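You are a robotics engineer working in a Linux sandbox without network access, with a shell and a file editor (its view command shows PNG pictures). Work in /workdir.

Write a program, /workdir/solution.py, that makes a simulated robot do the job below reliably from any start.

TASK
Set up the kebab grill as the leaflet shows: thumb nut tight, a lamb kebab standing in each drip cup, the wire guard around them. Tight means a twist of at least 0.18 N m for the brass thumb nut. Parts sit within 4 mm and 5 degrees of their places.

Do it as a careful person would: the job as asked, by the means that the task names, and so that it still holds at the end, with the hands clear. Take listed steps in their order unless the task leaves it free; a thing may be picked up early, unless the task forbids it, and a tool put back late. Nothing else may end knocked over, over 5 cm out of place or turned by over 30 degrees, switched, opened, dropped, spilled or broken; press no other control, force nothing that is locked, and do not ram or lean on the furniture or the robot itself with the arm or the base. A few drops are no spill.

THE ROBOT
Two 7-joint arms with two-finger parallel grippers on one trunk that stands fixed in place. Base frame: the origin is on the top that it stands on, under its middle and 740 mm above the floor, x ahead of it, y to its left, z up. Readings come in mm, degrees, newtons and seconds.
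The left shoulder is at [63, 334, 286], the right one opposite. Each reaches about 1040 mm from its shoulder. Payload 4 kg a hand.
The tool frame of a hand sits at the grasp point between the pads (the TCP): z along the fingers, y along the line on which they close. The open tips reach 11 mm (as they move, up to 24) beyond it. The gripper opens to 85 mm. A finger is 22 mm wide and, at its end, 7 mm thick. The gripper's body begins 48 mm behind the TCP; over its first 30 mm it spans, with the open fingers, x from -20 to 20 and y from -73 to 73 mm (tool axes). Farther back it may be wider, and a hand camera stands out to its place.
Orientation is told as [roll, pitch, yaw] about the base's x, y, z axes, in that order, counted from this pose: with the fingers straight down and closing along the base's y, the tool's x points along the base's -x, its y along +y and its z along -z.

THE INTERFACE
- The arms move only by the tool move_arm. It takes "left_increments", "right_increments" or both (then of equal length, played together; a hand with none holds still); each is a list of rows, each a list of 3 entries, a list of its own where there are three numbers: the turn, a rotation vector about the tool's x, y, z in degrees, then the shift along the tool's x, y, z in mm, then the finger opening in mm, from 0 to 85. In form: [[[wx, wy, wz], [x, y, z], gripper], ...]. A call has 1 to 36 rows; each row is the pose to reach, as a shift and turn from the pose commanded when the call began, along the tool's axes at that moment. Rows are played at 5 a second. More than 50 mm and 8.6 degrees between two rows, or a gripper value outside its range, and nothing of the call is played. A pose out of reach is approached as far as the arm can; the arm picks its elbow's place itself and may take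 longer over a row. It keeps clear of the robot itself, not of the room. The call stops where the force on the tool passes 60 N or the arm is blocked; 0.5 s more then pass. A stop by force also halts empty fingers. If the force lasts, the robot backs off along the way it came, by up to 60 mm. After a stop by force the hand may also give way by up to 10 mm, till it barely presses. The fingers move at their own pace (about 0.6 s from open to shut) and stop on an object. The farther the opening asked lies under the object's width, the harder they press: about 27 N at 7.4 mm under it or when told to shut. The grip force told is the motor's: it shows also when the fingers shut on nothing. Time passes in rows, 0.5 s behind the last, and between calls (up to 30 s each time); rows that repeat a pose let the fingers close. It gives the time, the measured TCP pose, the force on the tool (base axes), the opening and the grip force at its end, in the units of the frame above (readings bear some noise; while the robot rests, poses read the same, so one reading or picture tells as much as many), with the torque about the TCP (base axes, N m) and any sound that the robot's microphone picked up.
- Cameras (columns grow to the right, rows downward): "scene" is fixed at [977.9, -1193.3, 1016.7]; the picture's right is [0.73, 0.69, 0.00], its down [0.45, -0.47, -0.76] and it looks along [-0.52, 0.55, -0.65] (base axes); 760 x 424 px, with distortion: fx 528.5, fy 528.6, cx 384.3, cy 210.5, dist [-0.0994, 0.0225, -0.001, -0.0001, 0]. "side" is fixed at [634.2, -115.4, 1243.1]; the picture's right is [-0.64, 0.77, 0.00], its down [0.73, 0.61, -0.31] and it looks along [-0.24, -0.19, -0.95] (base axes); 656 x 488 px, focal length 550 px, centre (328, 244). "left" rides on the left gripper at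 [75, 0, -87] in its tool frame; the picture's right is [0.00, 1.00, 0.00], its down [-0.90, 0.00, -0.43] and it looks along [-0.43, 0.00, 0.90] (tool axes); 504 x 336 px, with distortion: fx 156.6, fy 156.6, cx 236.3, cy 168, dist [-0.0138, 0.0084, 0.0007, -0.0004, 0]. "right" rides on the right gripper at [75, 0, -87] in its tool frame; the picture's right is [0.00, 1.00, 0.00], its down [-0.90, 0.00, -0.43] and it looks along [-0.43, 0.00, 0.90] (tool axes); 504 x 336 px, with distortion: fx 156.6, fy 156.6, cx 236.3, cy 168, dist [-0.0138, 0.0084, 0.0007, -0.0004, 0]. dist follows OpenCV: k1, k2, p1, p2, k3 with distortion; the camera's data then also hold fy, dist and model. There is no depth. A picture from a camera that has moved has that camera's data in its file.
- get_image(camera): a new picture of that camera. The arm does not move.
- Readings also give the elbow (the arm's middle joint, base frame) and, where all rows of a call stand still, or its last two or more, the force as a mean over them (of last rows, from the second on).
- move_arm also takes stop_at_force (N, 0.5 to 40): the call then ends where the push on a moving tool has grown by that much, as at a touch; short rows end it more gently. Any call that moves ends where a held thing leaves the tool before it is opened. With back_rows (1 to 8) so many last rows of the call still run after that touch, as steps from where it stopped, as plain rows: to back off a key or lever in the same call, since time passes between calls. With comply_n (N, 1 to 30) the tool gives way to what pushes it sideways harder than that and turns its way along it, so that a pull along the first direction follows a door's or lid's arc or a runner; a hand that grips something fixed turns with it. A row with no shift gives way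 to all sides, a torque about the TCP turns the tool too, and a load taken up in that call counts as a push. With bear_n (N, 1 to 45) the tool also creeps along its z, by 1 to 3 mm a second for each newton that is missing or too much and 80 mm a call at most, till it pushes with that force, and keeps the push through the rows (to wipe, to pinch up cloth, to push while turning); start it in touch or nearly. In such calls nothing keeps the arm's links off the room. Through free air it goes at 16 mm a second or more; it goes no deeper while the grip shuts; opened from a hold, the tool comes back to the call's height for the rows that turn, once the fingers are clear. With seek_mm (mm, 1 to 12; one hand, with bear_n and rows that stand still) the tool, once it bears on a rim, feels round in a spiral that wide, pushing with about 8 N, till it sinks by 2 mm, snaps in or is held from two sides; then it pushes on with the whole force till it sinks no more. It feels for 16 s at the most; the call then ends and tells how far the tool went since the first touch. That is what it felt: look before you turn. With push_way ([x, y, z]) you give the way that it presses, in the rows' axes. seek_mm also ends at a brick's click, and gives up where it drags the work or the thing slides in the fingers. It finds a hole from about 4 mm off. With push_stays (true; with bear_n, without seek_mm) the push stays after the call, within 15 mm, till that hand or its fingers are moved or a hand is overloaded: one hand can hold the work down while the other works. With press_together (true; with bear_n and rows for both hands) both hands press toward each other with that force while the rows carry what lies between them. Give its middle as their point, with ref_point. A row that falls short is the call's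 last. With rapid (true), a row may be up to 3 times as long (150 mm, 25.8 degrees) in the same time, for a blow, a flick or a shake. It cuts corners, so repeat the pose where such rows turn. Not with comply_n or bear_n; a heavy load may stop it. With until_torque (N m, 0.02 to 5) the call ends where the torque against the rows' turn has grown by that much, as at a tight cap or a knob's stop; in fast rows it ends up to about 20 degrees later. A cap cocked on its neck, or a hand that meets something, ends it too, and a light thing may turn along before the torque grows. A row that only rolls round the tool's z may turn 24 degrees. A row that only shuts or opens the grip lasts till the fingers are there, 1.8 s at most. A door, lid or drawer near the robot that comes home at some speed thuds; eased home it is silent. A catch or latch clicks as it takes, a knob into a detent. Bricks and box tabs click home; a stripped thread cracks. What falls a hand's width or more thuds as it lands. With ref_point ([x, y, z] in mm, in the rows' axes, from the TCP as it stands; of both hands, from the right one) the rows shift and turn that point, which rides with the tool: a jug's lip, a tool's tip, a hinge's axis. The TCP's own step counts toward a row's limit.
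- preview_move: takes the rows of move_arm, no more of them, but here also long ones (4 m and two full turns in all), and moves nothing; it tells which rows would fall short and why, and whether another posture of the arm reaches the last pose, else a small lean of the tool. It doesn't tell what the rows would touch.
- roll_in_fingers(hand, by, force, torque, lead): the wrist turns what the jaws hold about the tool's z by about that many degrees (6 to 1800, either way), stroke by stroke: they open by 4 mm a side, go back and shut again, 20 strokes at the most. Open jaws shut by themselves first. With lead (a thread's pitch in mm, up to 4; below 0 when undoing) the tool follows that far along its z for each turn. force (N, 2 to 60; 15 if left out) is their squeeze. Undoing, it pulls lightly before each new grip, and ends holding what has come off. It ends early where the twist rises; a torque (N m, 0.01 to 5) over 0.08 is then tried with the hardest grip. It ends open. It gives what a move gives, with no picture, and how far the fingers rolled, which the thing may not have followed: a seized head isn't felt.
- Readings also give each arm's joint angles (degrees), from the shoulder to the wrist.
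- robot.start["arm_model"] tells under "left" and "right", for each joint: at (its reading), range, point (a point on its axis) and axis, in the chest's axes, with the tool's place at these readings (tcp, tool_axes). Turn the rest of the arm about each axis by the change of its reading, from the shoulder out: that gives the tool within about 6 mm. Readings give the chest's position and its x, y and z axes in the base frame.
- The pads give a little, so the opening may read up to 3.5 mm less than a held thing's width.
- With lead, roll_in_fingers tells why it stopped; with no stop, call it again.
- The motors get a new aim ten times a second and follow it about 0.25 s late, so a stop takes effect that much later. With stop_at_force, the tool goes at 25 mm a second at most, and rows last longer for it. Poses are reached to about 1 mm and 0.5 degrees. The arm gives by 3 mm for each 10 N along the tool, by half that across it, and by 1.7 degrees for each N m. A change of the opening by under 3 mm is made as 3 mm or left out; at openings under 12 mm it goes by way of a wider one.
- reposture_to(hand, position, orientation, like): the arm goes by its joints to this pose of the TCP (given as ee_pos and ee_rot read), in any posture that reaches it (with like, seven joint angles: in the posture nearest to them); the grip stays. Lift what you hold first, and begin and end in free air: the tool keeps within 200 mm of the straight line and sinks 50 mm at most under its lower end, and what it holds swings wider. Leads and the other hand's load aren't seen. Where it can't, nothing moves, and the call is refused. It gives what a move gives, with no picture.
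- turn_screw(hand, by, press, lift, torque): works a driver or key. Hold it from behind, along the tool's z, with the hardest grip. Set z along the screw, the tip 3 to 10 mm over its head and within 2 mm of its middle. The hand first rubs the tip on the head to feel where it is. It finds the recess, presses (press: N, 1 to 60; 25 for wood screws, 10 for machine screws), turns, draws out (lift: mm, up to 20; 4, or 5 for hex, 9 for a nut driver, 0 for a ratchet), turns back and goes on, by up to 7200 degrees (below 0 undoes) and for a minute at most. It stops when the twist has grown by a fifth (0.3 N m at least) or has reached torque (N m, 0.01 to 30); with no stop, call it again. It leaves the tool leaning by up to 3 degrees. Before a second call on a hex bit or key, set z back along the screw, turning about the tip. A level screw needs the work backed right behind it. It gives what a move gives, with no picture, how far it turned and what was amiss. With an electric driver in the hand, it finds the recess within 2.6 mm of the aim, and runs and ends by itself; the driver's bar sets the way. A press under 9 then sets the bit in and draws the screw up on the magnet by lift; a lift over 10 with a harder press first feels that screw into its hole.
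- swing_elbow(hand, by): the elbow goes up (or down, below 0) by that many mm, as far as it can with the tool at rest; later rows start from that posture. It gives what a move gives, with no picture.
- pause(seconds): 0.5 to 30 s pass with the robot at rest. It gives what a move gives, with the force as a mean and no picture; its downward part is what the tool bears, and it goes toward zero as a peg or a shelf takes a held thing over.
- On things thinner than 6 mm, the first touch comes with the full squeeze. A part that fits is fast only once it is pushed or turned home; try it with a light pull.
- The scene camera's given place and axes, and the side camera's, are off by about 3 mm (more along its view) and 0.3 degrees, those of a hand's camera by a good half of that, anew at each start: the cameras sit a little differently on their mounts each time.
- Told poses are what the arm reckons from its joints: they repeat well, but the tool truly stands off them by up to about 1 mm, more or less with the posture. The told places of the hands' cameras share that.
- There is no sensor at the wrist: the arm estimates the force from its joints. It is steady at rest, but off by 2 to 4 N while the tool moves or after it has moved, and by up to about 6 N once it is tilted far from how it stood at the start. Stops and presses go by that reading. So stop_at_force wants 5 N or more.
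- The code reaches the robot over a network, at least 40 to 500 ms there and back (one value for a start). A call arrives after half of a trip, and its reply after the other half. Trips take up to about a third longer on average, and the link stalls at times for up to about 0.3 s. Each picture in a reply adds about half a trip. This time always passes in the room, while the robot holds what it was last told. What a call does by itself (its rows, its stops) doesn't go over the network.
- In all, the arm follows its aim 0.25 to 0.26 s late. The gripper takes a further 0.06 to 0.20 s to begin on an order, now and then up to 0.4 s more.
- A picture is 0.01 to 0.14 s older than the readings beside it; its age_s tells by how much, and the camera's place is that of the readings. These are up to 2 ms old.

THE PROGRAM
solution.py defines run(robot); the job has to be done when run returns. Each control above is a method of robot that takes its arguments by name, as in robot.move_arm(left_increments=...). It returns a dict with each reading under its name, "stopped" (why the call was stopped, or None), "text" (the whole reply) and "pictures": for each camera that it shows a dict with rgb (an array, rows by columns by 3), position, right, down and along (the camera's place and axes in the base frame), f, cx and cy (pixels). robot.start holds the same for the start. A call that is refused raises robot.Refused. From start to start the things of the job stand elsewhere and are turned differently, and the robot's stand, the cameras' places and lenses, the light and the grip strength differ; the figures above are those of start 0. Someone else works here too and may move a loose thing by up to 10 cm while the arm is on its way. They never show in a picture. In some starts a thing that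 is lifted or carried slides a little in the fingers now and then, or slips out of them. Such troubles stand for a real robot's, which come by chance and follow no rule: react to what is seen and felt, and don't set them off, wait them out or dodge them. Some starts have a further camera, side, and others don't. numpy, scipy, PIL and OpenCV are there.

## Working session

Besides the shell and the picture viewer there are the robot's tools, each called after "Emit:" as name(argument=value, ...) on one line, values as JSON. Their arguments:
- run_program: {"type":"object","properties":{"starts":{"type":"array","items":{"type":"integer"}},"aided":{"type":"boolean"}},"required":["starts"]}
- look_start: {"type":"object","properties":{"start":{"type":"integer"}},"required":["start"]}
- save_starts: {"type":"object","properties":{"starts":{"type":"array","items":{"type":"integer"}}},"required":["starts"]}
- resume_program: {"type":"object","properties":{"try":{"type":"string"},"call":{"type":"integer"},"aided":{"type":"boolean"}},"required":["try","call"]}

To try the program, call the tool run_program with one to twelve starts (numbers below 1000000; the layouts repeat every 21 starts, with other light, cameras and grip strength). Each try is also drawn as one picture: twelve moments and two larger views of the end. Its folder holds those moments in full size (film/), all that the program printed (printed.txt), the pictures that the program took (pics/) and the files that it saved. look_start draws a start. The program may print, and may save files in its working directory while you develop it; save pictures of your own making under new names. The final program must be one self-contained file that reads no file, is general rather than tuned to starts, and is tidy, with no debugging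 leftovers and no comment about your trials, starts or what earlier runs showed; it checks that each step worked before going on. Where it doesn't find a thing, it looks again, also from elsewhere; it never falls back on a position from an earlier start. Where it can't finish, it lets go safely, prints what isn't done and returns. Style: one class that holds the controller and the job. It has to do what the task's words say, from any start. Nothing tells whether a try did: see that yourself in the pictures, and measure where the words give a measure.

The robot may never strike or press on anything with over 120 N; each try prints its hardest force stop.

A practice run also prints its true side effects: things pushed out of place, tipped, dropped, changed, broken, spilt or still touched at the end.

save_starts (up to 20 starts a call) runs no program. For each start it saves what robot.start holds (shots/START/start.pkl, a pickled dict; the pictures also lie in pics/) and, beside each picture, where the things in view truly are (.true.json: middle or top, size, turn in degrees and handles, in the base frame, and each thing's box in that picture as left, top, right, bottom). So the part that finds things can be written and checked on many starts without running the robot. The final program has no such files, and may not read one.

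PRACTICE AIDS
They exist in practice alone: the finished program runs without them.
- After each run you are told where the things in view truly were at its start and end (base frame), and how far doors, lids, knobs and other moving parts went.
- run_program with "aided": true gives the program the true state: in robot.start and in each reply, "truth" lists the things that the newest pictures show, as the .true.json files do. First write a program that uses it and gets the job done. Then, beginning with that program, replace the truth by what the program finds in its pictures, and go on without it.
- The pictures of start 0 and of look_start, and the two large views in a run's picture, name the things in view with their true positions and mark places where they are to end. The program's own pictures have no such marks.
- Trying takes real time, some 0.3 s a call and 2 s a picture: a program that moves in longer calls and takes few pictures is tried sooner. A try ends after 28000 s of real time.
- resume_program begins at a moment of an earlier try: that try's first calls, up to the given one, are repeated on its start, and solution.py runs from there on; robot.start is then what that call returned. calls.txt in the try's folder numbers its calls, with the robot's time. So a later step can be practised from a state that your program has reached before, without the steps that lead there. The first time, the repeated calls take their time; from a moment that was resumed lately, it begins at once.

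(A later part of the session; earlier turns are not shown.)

```bash
cd /workdir && wc -l dev/src/*.py && cat dev/src/0_head.py dev/src/1_motion.py
```

```text
   94 dev/src/0_head.py
  350 dev/src/1_motion.py
  114 dev/src/2_plan.py
  110 dev/src/3_vision.py
  103 dev/src/4_find.py
  258 dev/src/5_parts.py
   73 dev/src/5_zfallen.py
  117 dev/src/6_scene.py
  328 dev/src/7_job.py
 1547 total
"""Set up the kebab grill as its leaflet shows.

Lengths are in mm and angles in degrees. Poses are 4x4 frames in the robot's base frame. A part's
frame has its origin in the middle of its foot and z along its axis.
"""
import contextlib
from types import SimpleNamespace as Item

import cv2
import numpy as np
from scipy import ndimage, optimize
from scipy.spatial.transform import Rotation

HANDS = ('left', 'right')
UP = np.array([0., 0., 1.])

# The robot.
UPPER_ARM, FOREARM, WRIST = 420.8, 314.4, 309.4
PAD_HALF, FINGER_LINK = 11., 57.15
CAMERA = np.array([75., 0., -87.])
HAND_BOXES = [((62, 98), (-24, 24), (-118, -83)), ((38, 62), (-15, 15), (-120, -105)),
              ((-56, -31), (-22, 22), (-125, -82)), ((55, 85), (-45, 45), (-190, -145))]
HAND_DRUMS = [(38, -100), (38, -120), (46, -142), (46, -175), (46, -210), (46, -250), (50, -300)]
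STAND = [(0., 0., 50., -1., 130.), (-60., 0., 40., -1., 130.), (-105., 0., 40., -1., 1500.)]

# The grill.
BASE_RADIUS, PLATE_RADIUS, PLATE_Z, STUD_Z, GUARD_RADIUS = 107., 94., 48., 204., 97.5
SEATS, SEAT_CIRCLE, SEAT_RADIUS, SEAT_Z = 7, 68., 18., 54.
BOARD_HALF, BOARD_Z = np.array([124., 148.]), 10.
RACK_HALF, RACK_Z, HOLE_Z = np.array([110., 46.]), 35., 10.
HOLES = np.array([(30. * index, 26. * (-1) ** index, 0.) for index in range(-3, 4)])
NUT_Z, NUT_TORQUE = 196., .35

# Each kind of part as a stack of cylinders (radius, from, to).
SHAPES = {
    'ring': [(26., 0., 10.), (17., 10., 17.)],
    'tube': [(23., 0., 130.)],
    'cap': [(17.5, 0., 6.), (25., 6., 14.)],
    'nut': [(7.5, 0., 5.), (14.7, 5., 16.)],
    'cup': [(15., 0., 8.), (23.3, 8., 20.), (6.5, 20., 34.)],
    'kebab': [(2.25, 0., 36.), (13.5, 36., 141.), (6.3, 141., 180.)],
    'guard': [(100., 0., 148.)],
}
# What shows of each in a picture: rims (radius, height, weight; a weight under 0 marks a lower rim,
# of which the near half shows), a dark hole (height, radius in it, radius on its wall, weight) and
# straight sides (radius, from, to, weight).
MARKS = {
    'ring': Item(rims=[(26.2, 10., .4), (26.2, 0., -.1), (8.8, 17.3, .25), (17., 17.3, .1)], hole=(17., 6., 13., .2),
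                 sides=None),
    'tube': Item(rims=[(23., 130., .35), (18.3, 130., .2), (23., 0., -.15)], hole=None, sides=(23., 5., 125., .5)),
    'cap': Item(rims=[(25.2, 13.5, .55), (25.2, 6., -.1), (3., 14., .15)], hole=(14., 1., 7., .25), sides=None),
    'nut': Item(rims=[(14.5, 16., .55), (14.5, 4., -.1), (3., 16., .15)], hole=(16., 1., 7., .25), sides=None),
    'cup': Item(rims=[(23.7, 20.5, .6), (4., 33.7, .3)], hole=(33.7, 2., 5.7, .15), sides=None),
    'kebab': Item(rims=[(6., 180., .4)], hole=None, sides=(6.2, 146., 177., .6)),
    'guard': Item(rims=[(97.5, 148., .5), (97.5, 77., .25), (97.5, 16.5, .25)], hole=None, sides=None),
}
# How each is gripped: height of the pads' lowest corner over the foot, length of the contact above
# it, finger gap before the grip, width in the grip, opening asked (what may break is pressed less),
# and the tool's leans, the preferred one first.
GRIPS = {
    'ring': Item(low=2.5, length=8., gap=68., width=50., shut=43., tilts=(40, 44, -54, -58)),
    'tube': Item(low=98., length=30., gap=68., width=46., shut=38., tilts=(0, 15, -15, 30, -30)),
    'cap': Item(low=3.5, length=14., gap=68., width=50., shut=0., tilts=(0, 15, -15, 30, -30)),
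    'nut': Item(low=4.5, length=12., gap=50., width=29., shut=0., tilts=(0, 15, -15, 30, -30)),
    'cup': Item(low=22., length=12., gap=32., width=13., shut=0., tilts=(22, 15, 30, 38, 46, 54, -30, -38)),
    'kebab': Item(low=148., length=32., gap=34., width=12.5, shut=7., tilts=(15, 0, 25)),
    'guard': Item(low=133., length=15., gap=30., width=4.5, shut=0., tilts=(0,)),
}
# Where each goes: the height of its foot, and how far over that it is aimed, first can catch, and
# may seem to stand when it is home.
PLACES = {
    'ring': Item(z=48., drop=175., entry=130., slack=3.),
    'tube': Item(z=58., drop=168., entry=7., slack=4.),
    'cap': Item(z=182., drop=45., entry=22., slack=3.),
    'nut': Item(z=201., drop=30., entry=3., slack=3.),
    'cup': Item(z=48., drop=40., entry=6., slack=3.),
    'kebab': Item(z=58., drop=45., entry=24., slack=6.),
    'guard': Item(z=40., drop=222., entry=8., slack=7.5),
}


class KebabGrill:
    """The controller of the two arms and the job that they do."""

    def __init__(self, robot):
        self.robot, self.now = robot, robot.start
        self.shoulder = {hand: self.now['chest position'] + np.array([60., side, 0.])
                         for hand, side in zip(HANDS, (330., -330.))}
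        self.aim = {hand: self.pose(hand) for hand in HANDS}
        self.gap, self.opening = dict.fromkeys(HANDS, 85.), dict.fromkeys(HANDS, 85.)
        self.load, self.mount, self.busy = dict.fromkeys(HANDS), {}, None
        self.grill, self.front, self.area, self.board, self.rack = None, 0., None, None, None
        self.parts, self.fixtures, self.cups = [], [], {}

    # ---------------------------------------------------------------- frames

    @staticmethod
    def frame(position=(0., 0., 0.), axes=np.eye(3)):
        position, axes = np.asarray(position, float), np.asarray(axes, float)
        out = np.zeros(np.broadcast_shapes(position.shape[:-1], axes.shape[:-2]) + (4, 4))
        out[..., :3, :3], out[..., :3, 3], out[..., 3, 3] = axes, position, 1.
        return out

    @staticmethod
    def shifted(pose, by):
        by = np.asarray(by, float)
        out = pose + np.zeros(by.shape[:-1] + (4, 4))
        out[..., :3, 3] += by
        return out

    @staticmethod
    def turn(vector):
        vector = np.asarray(vector, float)
        matrices = Rotation.from_rotvec(vector.reshape(-1, 3), degrees=True).as_matrix()
        return matrices.reshape(vector.shape[:-1] + (3, 3))

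    @classmethod
    def spin(cls, angle):
        return cls.turn(np.multiply.outer(angle, UP))

    @staticmethod
    def swing(start, end):
        """The shortest turn from one direction to another, as a rotation vector."""
        normal = np.cross(start, end)
        size = np.linalg.norm(normal, axis=-1, keepdims=True)
        angle = np.degrees(np.arctan2(size, np.sum(start * end, -1, keepdims=True)))
        return np.where(size > 1e-9, normal / np.maximum(size, 1e-9), [1., 0., 0.]) * angle

    @staticmethod
    def flat(angle):
        angle = np.radians(angle)
        return np.stack([np.cos(angle), np.sin(angle), np.zeros_like(angle)], -1)

    @staticmethod
    def bearing(vector):
        return np.degrees(np.arctan2(vector[..., 1], vector[..., 0]))

    @staticmethod
    def wrap(angle, period=360.):
        return (angle + period / 2) % period - period / 2

    @staticmethod
    def apply(pose, points):
        return points @ np.swapaxes(pose[..., :3, :3], -1, -2) + pose[..., None, :3, 3]

    @classmethod
    def facing(cls, heading, tilt=0.):
        """Tool axes with the camera toward `heading`; the wrist leans that way by `tilt`."""
        lean = cls.turn(np.multiply.outer(tilt, [0., -1., 0.]))
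        return cls.spin(heading) @ np.diag([1., -1., -1.]) @ lean

    @classmethod
    def line(cls, start, end, step=45., turn=8.):
        """Poses on the straight way to `end`, without `start`."""
        shift = end[:3, 3] - start[:3, 3]
        vector = Rotation.from_matrix(start[:3, :3].T @ end[:3, :3]).as_rotvec(degrees=True)
        count = int(np.ceil(max(np.linalg.norm(shift) / step, np.linalg.norm(vector) / turn, 1.)))
        share = np.arange(1, count + 1)[:, None] / count
        return cls.frame(start[:3, 3] + share * shift, start[:3, :3] @ cls.turn(share * vector))

    # ---------------------------------------------------------------- the arms

    def pose(self, hand):
        axes = Rotation.from_euler('xyz', self.now[hand + '_ee_rot'], degrees=True).as_matrix()
        return self.frame(self.now[hand + '_ee_pos'], axes @ np.diag([-1., 1., -1.]))

    def posture(self, hand, poses):
        """The elbow-up posture of tool poses, with `slack`, its least distance to a joint limit."""
        x, z = poses[..., :3, 0], poses[..., :3, 2]
        wrist = poses[..., :3, 3] - WRIST * z - self.shoulder[hand]
        span, radius = np.linalg.norm(wrist, axis=-1), np.hypot(wrist[..., 0], wrist[..., 1])
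        azimuth = self.bearing(wrist)
        out = self.flat(azimuth)
        cosine = (span ** 2 + UPPER_ARM ** 2 - FOREARM ** 2) / (2 * span * UPPER_ARM)
        rise = np.arctan2(wrist[..., 2], radius) + np.arccos(np.clip(cosine, -1, 1))
        elbow = UPPER_ARM * (np.cos(rise)[..., None] * out + np.sin(rise)[..., None] * UP)
        fore = (wrist - elbow) / np.linalg.norm(wrist - elbow, axis=-1, keepdims=True)
        normal, side = np.cross(fore, z), np.cross(UP, out)
        across = np.cross(z, normal)

        def angle(start, end, about):
            return np.degrees(np.arctan2(np.sum(np.cross(start, end) * about, -1), np.sum(start * end, -1)))

        bend = np.degrees(np.arccos(np.clip(np.sum(fore * z, -1), -1, 1)))
        twist, roll = angle(side, normal, fore), angle(across, x, z)
        slack = np.min([(span - 250) / 3, (724 - span) / 2, (radius - 110) / 3, bend - 14, 113 - bend,
                        115 - abs(twist), (150 - abs(roll)) / 2, (135 - abs(azimuth)) / 2], axis=0)
        mirror = np.sign(self.shoulder[hand][1])
        fold = np.degrees(rise - np.arctan2(fore[..., 2], np.sum(fore * out, -1)))
        joints = [-mirror * azimuth, 90 - np.degrees(rise), 0., fold, mirror * twist, bend, mirror * roll]
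        return Item(slack=slack, roll=roll, joints=joints,
                    elbow=elbow + self.shoulder[hand], wrist=wrist + self.shoulder[hand])

    @staticmethod
    def tip_reach(opening):
        """How far the finger tips stand beyond the TCP."""
        return np.sqrt(FINGER_LINK ** 2 - (opening / 2 - 6.) ** 2) - 33.2

    @classmethod
    def finger_boxes(cls, opening):
        """The fingers and their knuckles as boxes (x, y and z ranges) in the tool frame."""
        tip, half, wide = cls.tip_reach(opening), opening / 2, 61 + 12 * np.sqrt(opening / 85)
        finger = np.array([[(-11, 11), (half, half + 6.5), (tip - 7, tip)],
                           [(-11, 11), (half, half + 13.5), (tip - 42, tip - 7)],
                           [(-14, 14), (half + 3, half + 31), (tip - 62, tip - 46)]])
        return [*finger, *(finger * [[1], [-1], [1]]), np.array([(-20, 20), (-wide, wide), (-90, -48)])]

    @staticmethod
    def box_points(box, step):
        grid = np.stack(np.meshgrid(*[np.linspace(a, b, int(np.ceil(abs(b - a) / step)) + 1) for a, b in box],
                                    indexing='ij'), -1)
        inner = np.zeros(grid.shape[:3], bool)
        inner[1:-1, 1:-1, 1:-1] = True
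        return grid[~inner]

    @classmethod
    def hand_points(cls, *openings):
        """Points on the outside of the gripper, its camera and the wrist, in the tool frame."""
        boxes = [box for opening in openings for box in cls.finger_boxes(opening)[:-1]]
        boxes += [cls.finger_boxes(max(openings))[-1], *HAND_BOXES]
        drums = [radius * cls.flat(np.arange(0, 360, 22.5)) + z * UP for radius, z in HAND_DRUMS]
        return np.vstack([cls.box_points(box, 15.) for box in boxes] + drums)

    @classmethod
    def part_points(cls, kind):
        """Points on the outside of a part, in its own frame."""
        rings = []
        for radius, low, high in SHAPES[kind]:
            around = radius * cls.flat(np.linspace(0, 360, int(max(4, radius / 3)) + 2, endpoint=False))
            rings += [around + z * UP for z in np.linspace(low, high, int((high - low) / 40) + 2)]
        return np.vstack(rings)

    def body_points(self, hand):
        """The hand as it is now, with what it holds."""
        points, load = self.hand_points(self.gap[hand]), self.load[hand]
        if load is None:
            return points
        return np.vstack([points, self.apply(load.hold, self.part_points(load.kind))])

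    @staticmethod
    def distance(points, posts):
        """For each group of points, the least distance to upright cylinders (x, y, radius, from, to)."""
        low, high = points.min(axis=(0, 1)), points.max(axis=(0, 1))
        least = np.full(len(points), 60., np.float32)
        x, y, z = np.moveaxis(points.astype(np.float32), -1, 0).copy()
        for px, py, radius, bottom, top in np.asarray(posts, np.float32):
            reach = radius + 60
            if low[0] - reach < px < high[0] + reach and low[1] - reach < py < high[1] + reach and low[2] < top + 60:
                side = np.sqrt((x - px) ** 2 + (y - py) ** 2) - radius
                least = np.minimum(least, np.maximum(side, np.maximum(z - top, bottom - z)).min(axis=1))
        return least

    def fence(self, points):
        """How far points keep inside the work area; the room behind and beside it is unknown."""
        back, right, left = self.area
        x, y, z = np.moveaxis(points, -1, 0)
        over = np.minimum(60 + .45 * z, 180)
        low = np.minimum(x - back, np.minimum(y - right, left - y)) + over
        high = np.minimum(x - min(back - 180, -150), np.minimum(y - min(right - 180, -450), max(left + 180, 450) - y))
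        return np.maximum(low, np.minimum(high, z - 320)).min(axis=-1)

    def clearance(self, hand, poses, points, posts):
        """How far the given tool points and the forearm stay from the posts and the fence, for each pose."""
        arm, (back, right, left) = self.posture(hand, poses), self.area
        fore = arm.wrist[:, None] + np.linspace(0, 1, 5)[:, None] * (arm.elbow - arm.wrist)[:, None]
        thick = np.array(posts) + [0, 0, 48, -48, 48]
        own = np.hypot(*(thick[:, :2] - self.shoulder[hand][:2]).T) < 1
        points, (x, y, _) = self.apply(poses, points), arm.elbow.T
        return np.min([self.distance(points, posts), self.distance(fore, thick[~own]), self.fence(points), self.fence(fore) - 45,
                       x - max(back - 240, -130), y - min(right - 80, -385), max(left + 80, 385) - y], axis=0)

    def rest_pose(self, hand):
        """Where a hand waits: high, and well to its own side of the grill."""
        side = np.sign(self.shoulder[hand][1])
        aside = (self.grill[1] - self.shoulder[hand][1]) * side + 500 if self.grill is not None else 0.
        azimuth = side * np.clip(np.degrees(np.arcsin(np.clip(aside / 400, -1, 1))), -20, 70)
        return self.frame(self.shoulder[hand] * [1, 1, 0] + 400 * self.flat(azimuth) + 410 * UP, self.facing(azimuth))

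    def robot_posts(self, hand, moving=False):
        """The robot's stand and the other arm as posts; the other arm at rest, unless `hand` is moving now."""
        other = HANDS[hand == 'left']
        pose = self.aim[other] if moving else self.rest_pose(other)
        arm = self.posture(other, pose)
        joints = [self.shoulder[other], arm.elbow, arm.wrist, pose[:3, 3] - 60 * pose[:3, 2]]
        posts = [(*self.shoulder[side][:2], 62., -1., 350.) for side in HANDS] + STAND
        for start, end, radius in zip(joints, joints[1:], (70., 70., 100.)):
            posts += [(x, y, radius, z - 70, z + 70) for x, y, z in np.linspace(start, end, 5)]
        return posts

    def polar(self, hand, pose):
        """A tool pose as azimuth, radius and height about the arm's column, two leans and a spin."""
        offset = pose[:3, 3] - self.shoulder[hand]
        azimuth = self.bearing(offset)
        axes = self.spin(-azimuth) @ pose[:3, :3]
        lean = self.swing(-UP, axes[:, 2])
        roll = self.posture(hand, pose).roll
        spin = self.wrap(self.bearing(self.turn(-lean) @ axes[:, 0]) + roll) - roll
        return np.array([azimuth, np.hypot(*offset[:2]), pose[2, 3], lean[0], lean[1], spin])

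    def sweep(self, hand, knots):
        """Tool poses, one a row, through knots given as by `polar`."""
        pieces = []
        for start, end in zip(knots, knots[1:]):
            change = end - start
            length = np.linalg.norm([np.radians(change[0]) * max(start[1], end[1]), change[1], change[2]])
            angle = abs(change[0] + change[5]) + np.hypot(*change[3:5]) + abs(change[0]) * np.sin(
                np.radians(max(np.hypot(*start[3:5]), np.hypot(*end[3:5]))))
            count = int(np.ceil(max(length / 44, angle / 8.2) - 1e-3))
            pieces.append(start + np.arange(1, count + 1)[:, None] / max(count, 1) * change)
        way = np.vstack(pieces + [knots[-1]])
        position = self.shoulder[hand] * [1, 1, 0] + way[:, 1:2] * self.flat(way[:, 0]) + way[:, 2:3] * UP
        lean = self.turn(np.c_[way[:, 3:5], np.zeros(len(way))])
        return self.frame(position, self.spin(way[:, 0]) @ lean @ self.facing(way[:, 5]))

    def route(self, hand, goal):
        """The shortest of a family of ways to `goal` that keeps within reach and clear of everything."""
        start = self.aim[hand]
        first, last = self.polar(hand, start), self.polar(hand, goal)
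        points, posts = self.body_points(hand), self.posts(hand, moving=True)
        ends = np.array([start, goal])
        slack = min(0., self.posture(hand, ends).slack.min() - 3)
        room = np.minimum(self.clearance(hand, ends, points, posts) - 2, 22.)

        def raised(knot, height, radius=None):
            knot = knot.copy()
            knot[2] = max(knot[2], height)
            if radius:
                knot[1], knot[3:5] = radius, 0.
            return knot

        ways = []
        for height in (0., 160., 240., 290., 350., 420., 480.):
            for rise in (1., .5, 0.):
                for sink in (1., .5, 0.):
                    up = raised(first, first[2] + rise * (height - first[2]))
                    down = raised(last, last[2] + sink * (height - last[2]))
                    middles = [[], [raised((first + last) / 2, height)]]
                    for radius in (380., 500.):
                        middles += [[raised((first + last) / 2, height, radius)],
                                    [raised(first, height, radius), raised(last, height, radius)]]
                    ways += [np.array([first, up, *middle, down, last]) for middle in middles]
        weights = np.array([7., 1., 1., 5., 5., 3.])
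        ways = {tuple(np.round(way, 1).ravel()): way for way in ways}.values()
        for knots in sorted(ways, key=lambda way: np.linalg.norm(np.diff(way, axis=0) * weights, axis=1).sum()):
            poses = self.sweep(hand, knots)
            if self.posture(hand, poses).slack.min() < slack:
                continue
            away = np.linalg.norm(poses[:, None, :3, 3] - ends[:, :3, 3], axis=-1)
            needed = np.minimum((room + np.maximum(away - 150, 0) / 5).min(axis=1), 22.)
            low = self.apply(poses, points)[..., 2].min(axis=1)
            if low.min() >= min(low[0], low[-1], 40.) - 1 and np.all(self.clearance(hand, poses, points, posts) >= needed):
                return poses
        return None

    def play(self, hand, poses, **options):
        """Send tool poses as rows. Returns whether the arm was stopped or fell short."""
        for first in range(0, len(poses), 20):
            rows = poses[first:first + 20]
            steps = np.linalg.inv(self.aim[hand]) @ rows
            turns = Rotation.from_matrix(steps[:, :3, :3]).as_rotvec(degrees=True)
            increments = [[turn.tolist(), step[:3, 3].tolist(), float(self.opening[hand])]
                          for turn, step in zip(turns, steps)]
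            self.now = self.robot.move_arm(**{hand + '_increments': increments}, **options)
            reached = self.pose(hand)
            error = np.linalg.inv(rows[-1]) @ reached
            short = np.linalg.norm(error[:3, 3]) > 8 or Rotation.from_matrix(error[:3, :3]).magnitude() > .07
            if self.now['stopped'] or short:
                self.aim[hand] = reached
                return True
            self.aim[hand] = rows[-1]
        return False

    def move(self, hand, goal, step=45., **options):
        return self.play(hand, self.line(self.aim[hand], goal, step), **options)

    def fingers(self, hand, opening):
        """Open or shut the fingers and return the gap between them."""
        self.opening[hand] = opening
        self.play(hand, np.array([self.aim[hand]] * 3))
        self.gap[hand] = float(np.clip(self.now[hand + '_opening'], 0, 85))
        return self.now[hand + '_opening']

    def settle(self, hand, goal, within=.35, tries=3):
        """Trim the tool's measured pose, or that of its load's foot, toward `goal`."""
        hold = self.load[hand].hold if self.load[hand] else np.eye(4)
        for _ in range(tries):
            error = ((goal - self.pose(hand)) @ hold)[:3, 3]
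            if np.hypot(*error[:2]) < within:
                return
            self.move(hand, self.shifted(self.aim[hand], error))

    def raise_elbow(self, hand):
        """The elbow wanders as the arm moves; bring it back on top."""
        top = self.posture(hand, self.aim[hand]).elbow
        if np.linalg.norm(top - self.now[hand + '_elbow']) > 80:
            self.now = self.robot.swing_elbow(hand=hand, by=float(top[2] - self.now[hand + '_elbow'][2] + 20))

    def unwind(self, hand):
        """Rise, and get into the elbow-up posture that the planning counts on."""
        height = 470. if self.load[hand] else 390.
        self.move(hand, self.shifted(self.aim[hand], max(height - self.aim[hand][2, 3], 0.) * UP))
        if np.abs(np.subtract(self.now[hand + '_joint angles'], self.posture(hand, self.aim[hand]).joints)).max() > 75:
            azimuth, radius = self.polar(hand, self.aim[hand])[:2]
            position = self.shoulder[hand] * [1, 1, 0] + np.clip(radius, 350, 450) * self.flat(azimuth) + (height + 20) * UP
            goal = self.frame(position, self.facing(azimuth))
            self.now = self.robot.reposture_to(
                hand=hand, position=position.tolist(), orientation=[0., 0., float(self.wrap(azimuth + 180))],
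                like=[float(angle) for angle in self.posture(hand, goal).joints])
            self.aim[hand] = self.pose(hand)

    def rest(self, hand):
        goal = self.rest_pose(hand)
        return np.linalg.norm(self.aim[hand][:3, 3] - goal[:3, 3]) < 30 or self.follow(hand, goal)

    def travel(self, hand, goal):
        """Bring the other hand to rest and this one to `goal`. False if there is no clear way."""
        other = HANDS[hand == 'left']
        if not self.rest(other):
            self.rest(hand)
            self.rest(other)
        self.busy = hand
        return self.follow(hand, goal)

    def follow(self, hand, goal):
        for _ in range(2):
            poses = self.route(hand, goal)
            if poses is None:
                return False
            for piece in np.array_split(poses, -(-len(poses) // 16)):
                if self.play(hand, piece):
                    break
                self.raise_elbow(hand)
            else:
                return True
            if self.now['stopped']:
                raise RuntimeError(f"the {hand} hand was stopped on its way ({self.now['stopped']})")
            self.unwind(hand)
        return False

    def rise(self, hand, least):
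        """Go straight up by `least`, and on till the hand and its load are clear of what stands about."""
        poses = self.shifted(self.aim[hand], np.arange(least, 260., 10.)[:, None] * UP)
        room = self.clearance(hand, poses, self.body_points(hand), self.posts(hand, moving=True))
        return self.move(hand, poses[np.argmax(room > min(room.max() - 1, 8.))], 18.)
```

```bash
cd /workdir && cat dev/src/2_plan.py dev/src/3_vision.py
```

```text
    # ---------------------------------------------------------------- planning grips

    def part_posts(self, part):
        foot, axis = part.pose[:3, 3], part.pose[:3, 2]
        lean = np.hypot(*axis[:2])
        posts = []
        for radius, low, high in SHAPES[part.kind]:
            count = int(lean * (high - low) / 10) + 1
            for along in low + (np.arange(count) + .5) * (high - low) / count:
                x, y, z = foot + along * axis
                half = (high - low) / count / 2
                posts.append((x, y, radius + half * lean / 2, -1., z + half * abs(axis[2]) + radius * lean))
        if part.kind == 'guard':
            posts += [(*(foot + side * 104 * part.pose[:3, 0])[:2], 19., -1., foot[2] + 148) for side in (-1, 1)]
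        return posts

    def posts(self, hand, skip=None, moving=False):
        """Everything that stands about, as upright cylinders (x, y, radius, from, to)."""
        posts = self.robot_posts(hand, moving) + self.fixtures
        if self.grill is not None:
            x, y = self.grill[:2]
            posts += [(x, y, BASE_RADIUS, -1., PLATE_Z - 6), (x, y, 8.5, -1., 178.), (x, y, 3., -1., STUD_Z)]
            posts += [(*seat[:2], 21., -1., SEAT_Z) for seat in self.seats(self.grill, self.front)]
        for part in self.parts:
            if part is not skip and not any(part is load for load in self.load.values()):
                posts += self.part_posts(part)
        return posts

    @classmethod
    def seats(cls, grill, front):
        return grill[..., None, :] + SEAT_CIRCLE * cls.flat(np.add.outer(front, np.arange(SEATS) * 360 / SEATS))

    def floor(self, points, grow=0.):
        """The height of the top under the given points, or of the board, the rack or the plate on it."""
        height = np.zeros(points.shape[:-1])
        for slab, half, top in ((self.board, BOARD_HALF, BOARD_Z), (self.rack, RACK_HALF, RACK_Z)):
            if slab is not None:
                x, y, _ = np.moveaxis((points - slab[:3, 3]) @ slab[:3, :3], -1, 0)
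                height = np.where((abs(x) < half[0] + grow) & (abs(y) < half[1] + grow), top, height)
        if self.grill is not None:
            x, y, _ = np.moveaxis(points - self.grill, -1, 0)
            height = np.where(np.hypot(x, y) < PLATE_RADIUS + grow, PLATE_Z, height)
        return height

    def grip_frame(self, kind, tilt, rise=0.):
        """The tool in a part's frame, the camera toward x, leaning by `tilt`."""
        grip, angle = GRIPS[kind], np.radians(max(abs(tilt), .01))
        middle, slope = (grip.length - rise) / 2, np.tan(angle)
        corner = -(max(-middle / slope, middle * slope - 2 * PAD_HALF / np.cos(angle)) + middle * slope) / 2
        tip = [np.copysign(1, tilt) * (corner - PAD_HALF * np.cos(angle)), 0., grip.low + rise + PAD_HALF * np.sin(angle)]
        axes = self.facing(0., tilt)
        return self.frame(tip - self.tip_reach(grip.width) * axes[:, 2], axes)

    def around(self, pose, local, step=10.):
        """A frame given in a round part's frame, turned to all sides about the part's axis."""
        return pose @ self.frame(axes=self.spin(np.arange(0., 360., step))) @ local

    def rate(self, hand, poses, lifts, points, posts):
        """How well the tool can come straight down to each pose; under 0 it can't."""
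        way = self.shifted(poses[:, None], np.multiply.outer(lifts, UP))
        slack = self.posture(hand, way).slack.min(axis=1)
        score = np.where(slack < 0, slack - 50, slack)
        good = np.flatnonzero(slack >= 0)
        if len(good):
            room = self.clearance(hand, way[good].reshape(-1, 4, 4), points, posts).reshape(len(good), -1).min(axis=1)
            low = self.apply(poses[good], points)
            room = np.where((low[..., 2] - self.floor(low, 3.)).min(axis=1) < 1., -5., room)
            score[good] = np.minimum(np.minimum(slack[good], 12.), room - 2) + .05 * (
                np.minimum(slack[good], 30.) + np.minimum(room, 30.)) * (room > 2)
        return score

    def best_pick(self, hand, part, poses):
        grip = GRIPS[part.kind]
        score = self.rate(hand, poses, [0., 20., 45., 75.], self.hand_points(grip.gap, grip.width), self.posts(hand, part))
        score -= 8 * abs(poses[:, 2, 1]) * (score > 8)
        return score.max(), poses[score.argmax()]

    def best_put(self, hand, part, goal, poses):
        grip, posts = GRIPS[part.kind], np.array(self.posts(hand, part))
        under = (np.hypot(*(posts[:, :2] - goal.pose[:2, 3]).T) < 5) & (posts[:, 2] > 15) & (part.kind != 'guard')
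        posts[under, 4] = np.minimum(posts[under, 4], goal.pose[2, 3] - 12)
        score = self.rate(hand, poses, np.linspace(0., goal.drop, 4), self.hand_points(grip.width + 12, grip.width), posts)
        return score.max(), poses[score.argmax()]

    def grips(self, part, goal):
        """The ways to hold a part: a cost, the tool poses to pick from and those to put down with."""
        if part.kind == 'guard':
            for tabs in (self.front + 90, self.front - 90):
                for angle in self.front + (np.arange(SEATS) + .5) * 360 / SEATS - tabs:
                    for side in (-90, 90) if abs(self.wrap(angle, 180.)) > 25 else ():
                        local = self.frame(GUARD_RADIUS * self.flat(angle) + 156.5 * UP, self.facing(angle + side))
                        yield 0., part.pose @ local[None], self.frame(goal.pose[:3, 3], self.spin(tabs)) @ local[None]
            return
        lying = part.pose[2, 2] < .5
        tilts = (45, -45, 55, -55, 65, -65) if lying else GRIPS[part.kind].tilts
        for tilt in tilts:
            for rise in (12.,) if lying else (0., 2.5):
                local = self.grip_frame(part.kind, tilt, rise)
                cost = .08 * abs(abs(tilt) - abs(tilts[0])) + rise * (not lying) + (tilt < 0)
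                yield cost, self.around(part.pose, local), self.around(goal.pose, local)

    def plan(self, part, goal, hands=HANDS):
        """The best hand and two tool poses that take `part` to `goal`, or None."""
        best = None
        for cost, picks, puts in self.grips(part, goal):
            for hand in hands if best is None or best.score < 15 - cost else ():
                take, pick = self.best_pick(hand, part, picks)
                if take >= 0:
                    leave, put = self.best_put(hand, part, goal, puts)
                    score = min(take, leave) + .1 * max(take, leave) - cost
                    if leave >= 0 and (best is None or score > best.score):
                        best = Item(score=score, hand=hand, pick=pick, put=put)
        return best

    # ---------------------------------------------------------------- pictures

    def view_of(self, picture, camera):
        """A picture with its lens, its place and, for a hand's camera, the tool's pose."""
        axes = np.array([picture['right'], picture['down'], picture['along']], float).T
        left, _, right = np.linalg.svd(axes)
        view = Item(camera=camera, rgb=np.asarray(picture['rgb'], np.float32),
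                    told=self.frame(picture['position'], left @ right),
                    focal=np.array([picture['f'], picture.get('fy', picture['f'])]),
                    centre=np.array([picture['cx'], picture['cy']]) - .5,
                    dist=np.array(picture.get('dist', [0.] * 5), float))
        view.pose = view.told @ self.mount.get(camera, np.eye(4))
        if camera in HANDS:
            view.tool, view.gap = self.pose(camera), self.now[camera + '_opening']
        return view

    @staticmethod
    def lens(view, local):
        """Pixels of points given in the camera's frame; those out of its field land far outside."""
        depth = np.maximum(local[..., 2], 1e-3)
        x, y = np.clip(local[..., 0] / depth, -2.5, 2.5), np.clip(local[..., 1] / depth, -2.5, 2.5)
        k1, k2, p1, p2, k3 = view.dist
        square = x * x + y * y
        scale = 1 + square * (k1 + square * (k2 + square * k3))
        bent = np.stack([x * scale + 2 * p1 * x * y + p2 * (square + 2 * x * x),
                         y * scale + 2 * p2 * x * y + p1 * (square + 2 * y * y)], -1)
        field = 1.3 * np.sum((np.array(view.rgb.shape[1::-1]) / 2 / view.focal) ** 2)
        return np.where((square < field)[..., None], bent * view.focal + view.centre, -99.)

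    @classmethod
    def project(cls, view, points):
        return cls.lens(view, (points - view.pose[:3, 3]) @ view.pose[:3, :3])

    @staticmethod
    def on_level(view, pixels, height):
        """Where the rays of the pixels meet a level plane."""
        matrix = np.diag([*view.focal, 1.])
        matrix[:2, 2] = view.centre
        plain = cv2.undistortPoints(np.asarray(pixels, float).reshape(-1, 1, 2), matrix, view.dist)[:, 0]
        rays = np.c_[plain, np.ones(len(plain))] @ view.pose[:3, :3].T
        return view.pose[:3, 3] + rays * (height - view.pose[2, 3]) / np.minimum(rays[:, 2:], -1e-3)

    @staticmethod
    def sample(image, pixels):
        """The image between its pixels; 0 outside."""
        spots = pixels.reshape(-1, 2).astype(np.float32)
        grid = np.zeros((-(-len(spots) // 512), 512, 2), np.float32)
        grid.reshape(-1, 2)[:len(spots)] = spots
        values = cv2.remap(image, grid, None, cv2.INTER_LINEAR)
        return values.reshape((-1,) + image.shape[2:])[:len(spots)].reshape(pixels.shape[:-1] + image.shape[2:])

    @staticmethod
    def blur(image, sigma):
        return cv2.GaussianBlur(image, (0, 0), sigma)

    @staticmethod
    def climb(score, start, spread, rounds=14, count=120):
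        """Maximise a function of many trial vectors at once by narrowing random trials."""
        chance = np.random.default_rng(0)
        middle, spread = np.array(start, float), np.diag(np.square(np.array(spread, float)))
        best, top = middle, -np.inf
        for _ in range(rounds):
            trials = chance.multivariate_normal(middle, spread, count, method='eigh')
            trials[0], trials[1] = middle, best
            values = score(trials)
            elite = trials[np.argsort(values)[-count // 8:]]
            best, top = elite[-1], values.max()
            spread = .3 * spread + .7 * (elite - middle).T @ (elite - middle) / len(elite)
            middle = elite.mean(axis=0)
        return best, top

    def snap(self, camera):
        return self.view_of(self.robot.get_image(camera=camera)['pictures'][camera], camera)

    def in_sight(self, view):
        """1 for the pixels that the fingers don't cover, else 0."""
        if not hasattr(view, 'sight'):
            view.sight = np.ones(view.rgb.shape[:2], np.float32)
            if view.camera in HANDS:
                for box in self.finger_boxes(np.clip(view.gap, 0, 85)):
                    pixels = self.project(view, self.apply(view.tool, self.box_points(box, 4.)))
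                    pixels = pixels[pixels[:, 0] > -99].round().astype(np.int32)
                    cv2.fillConvexPoly(view.sight, cv2.convexHull(pixels), 0.)
            view.sight = cv2.erode(view.sight, np.ones((3, 3)), borderValue=0)
        return view.sight

    def viewpoints(self, target, distance, hands, heading, slant):
        """Hands and poses from which their cameras look down on `target`, the best first."""
        headings, tilts, rays = (grid.ravel() for grid in np.meshgrid(
            np.arange(0., 360., 15.), [-25., -10., 5., 20., 35.], [0., 12., 22.]))
        axes = self.facing(headings, tilts)
        ray = (axes @ np.c_[-np.sin(np.radians(rays)), 0 * rays, np.cos(np.radians(rays))][..., None])[..., 0]
        poses = self.frame(target - distance * ray - axes @ CAMERA, axes)
        cost = .3 * abs(np.degrees(np.arccos(np.clip(-ray[:, 2], -1, 1))) - slant) + .1 * abs(rays - 12) + .03 * abs(tilts)
        if heading is not None:
            cost += .15 * abs(self.wrap(headings - heading, 180.))
        spots = []
        for hand in hands:
            score = self.rate(hand, self.shifted(poses, -15 * UP), [0.], self.body_points(hand), self.posts(hand))
            roll = abs(self.posture(hand, poses).roll - self.posture(hand, self.aim[hand]).roll)
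            merit = score - cost - .015 * roll + 3 * (hand == self.busy)
            spots += [Item(merit=merit[index], hand=hand, pose=poses[index]) for index in np.flatnonzero(score > 0)]
        return sorted(spots, key=lambda spot: -spot.merit)

    def look(self, target, distance, hands=HANDS, heading=None, slant=0.):
        """A list with a picture of `target` from a hand's camera; empty if no hand gets there."""
        for spot in self.viewpoints(target, distance, hands, heading, slant)[:20:4]:
            if self.travel(spot.hand, spot.pose):
                return [self.snap(spot.hand)]
        return []
```

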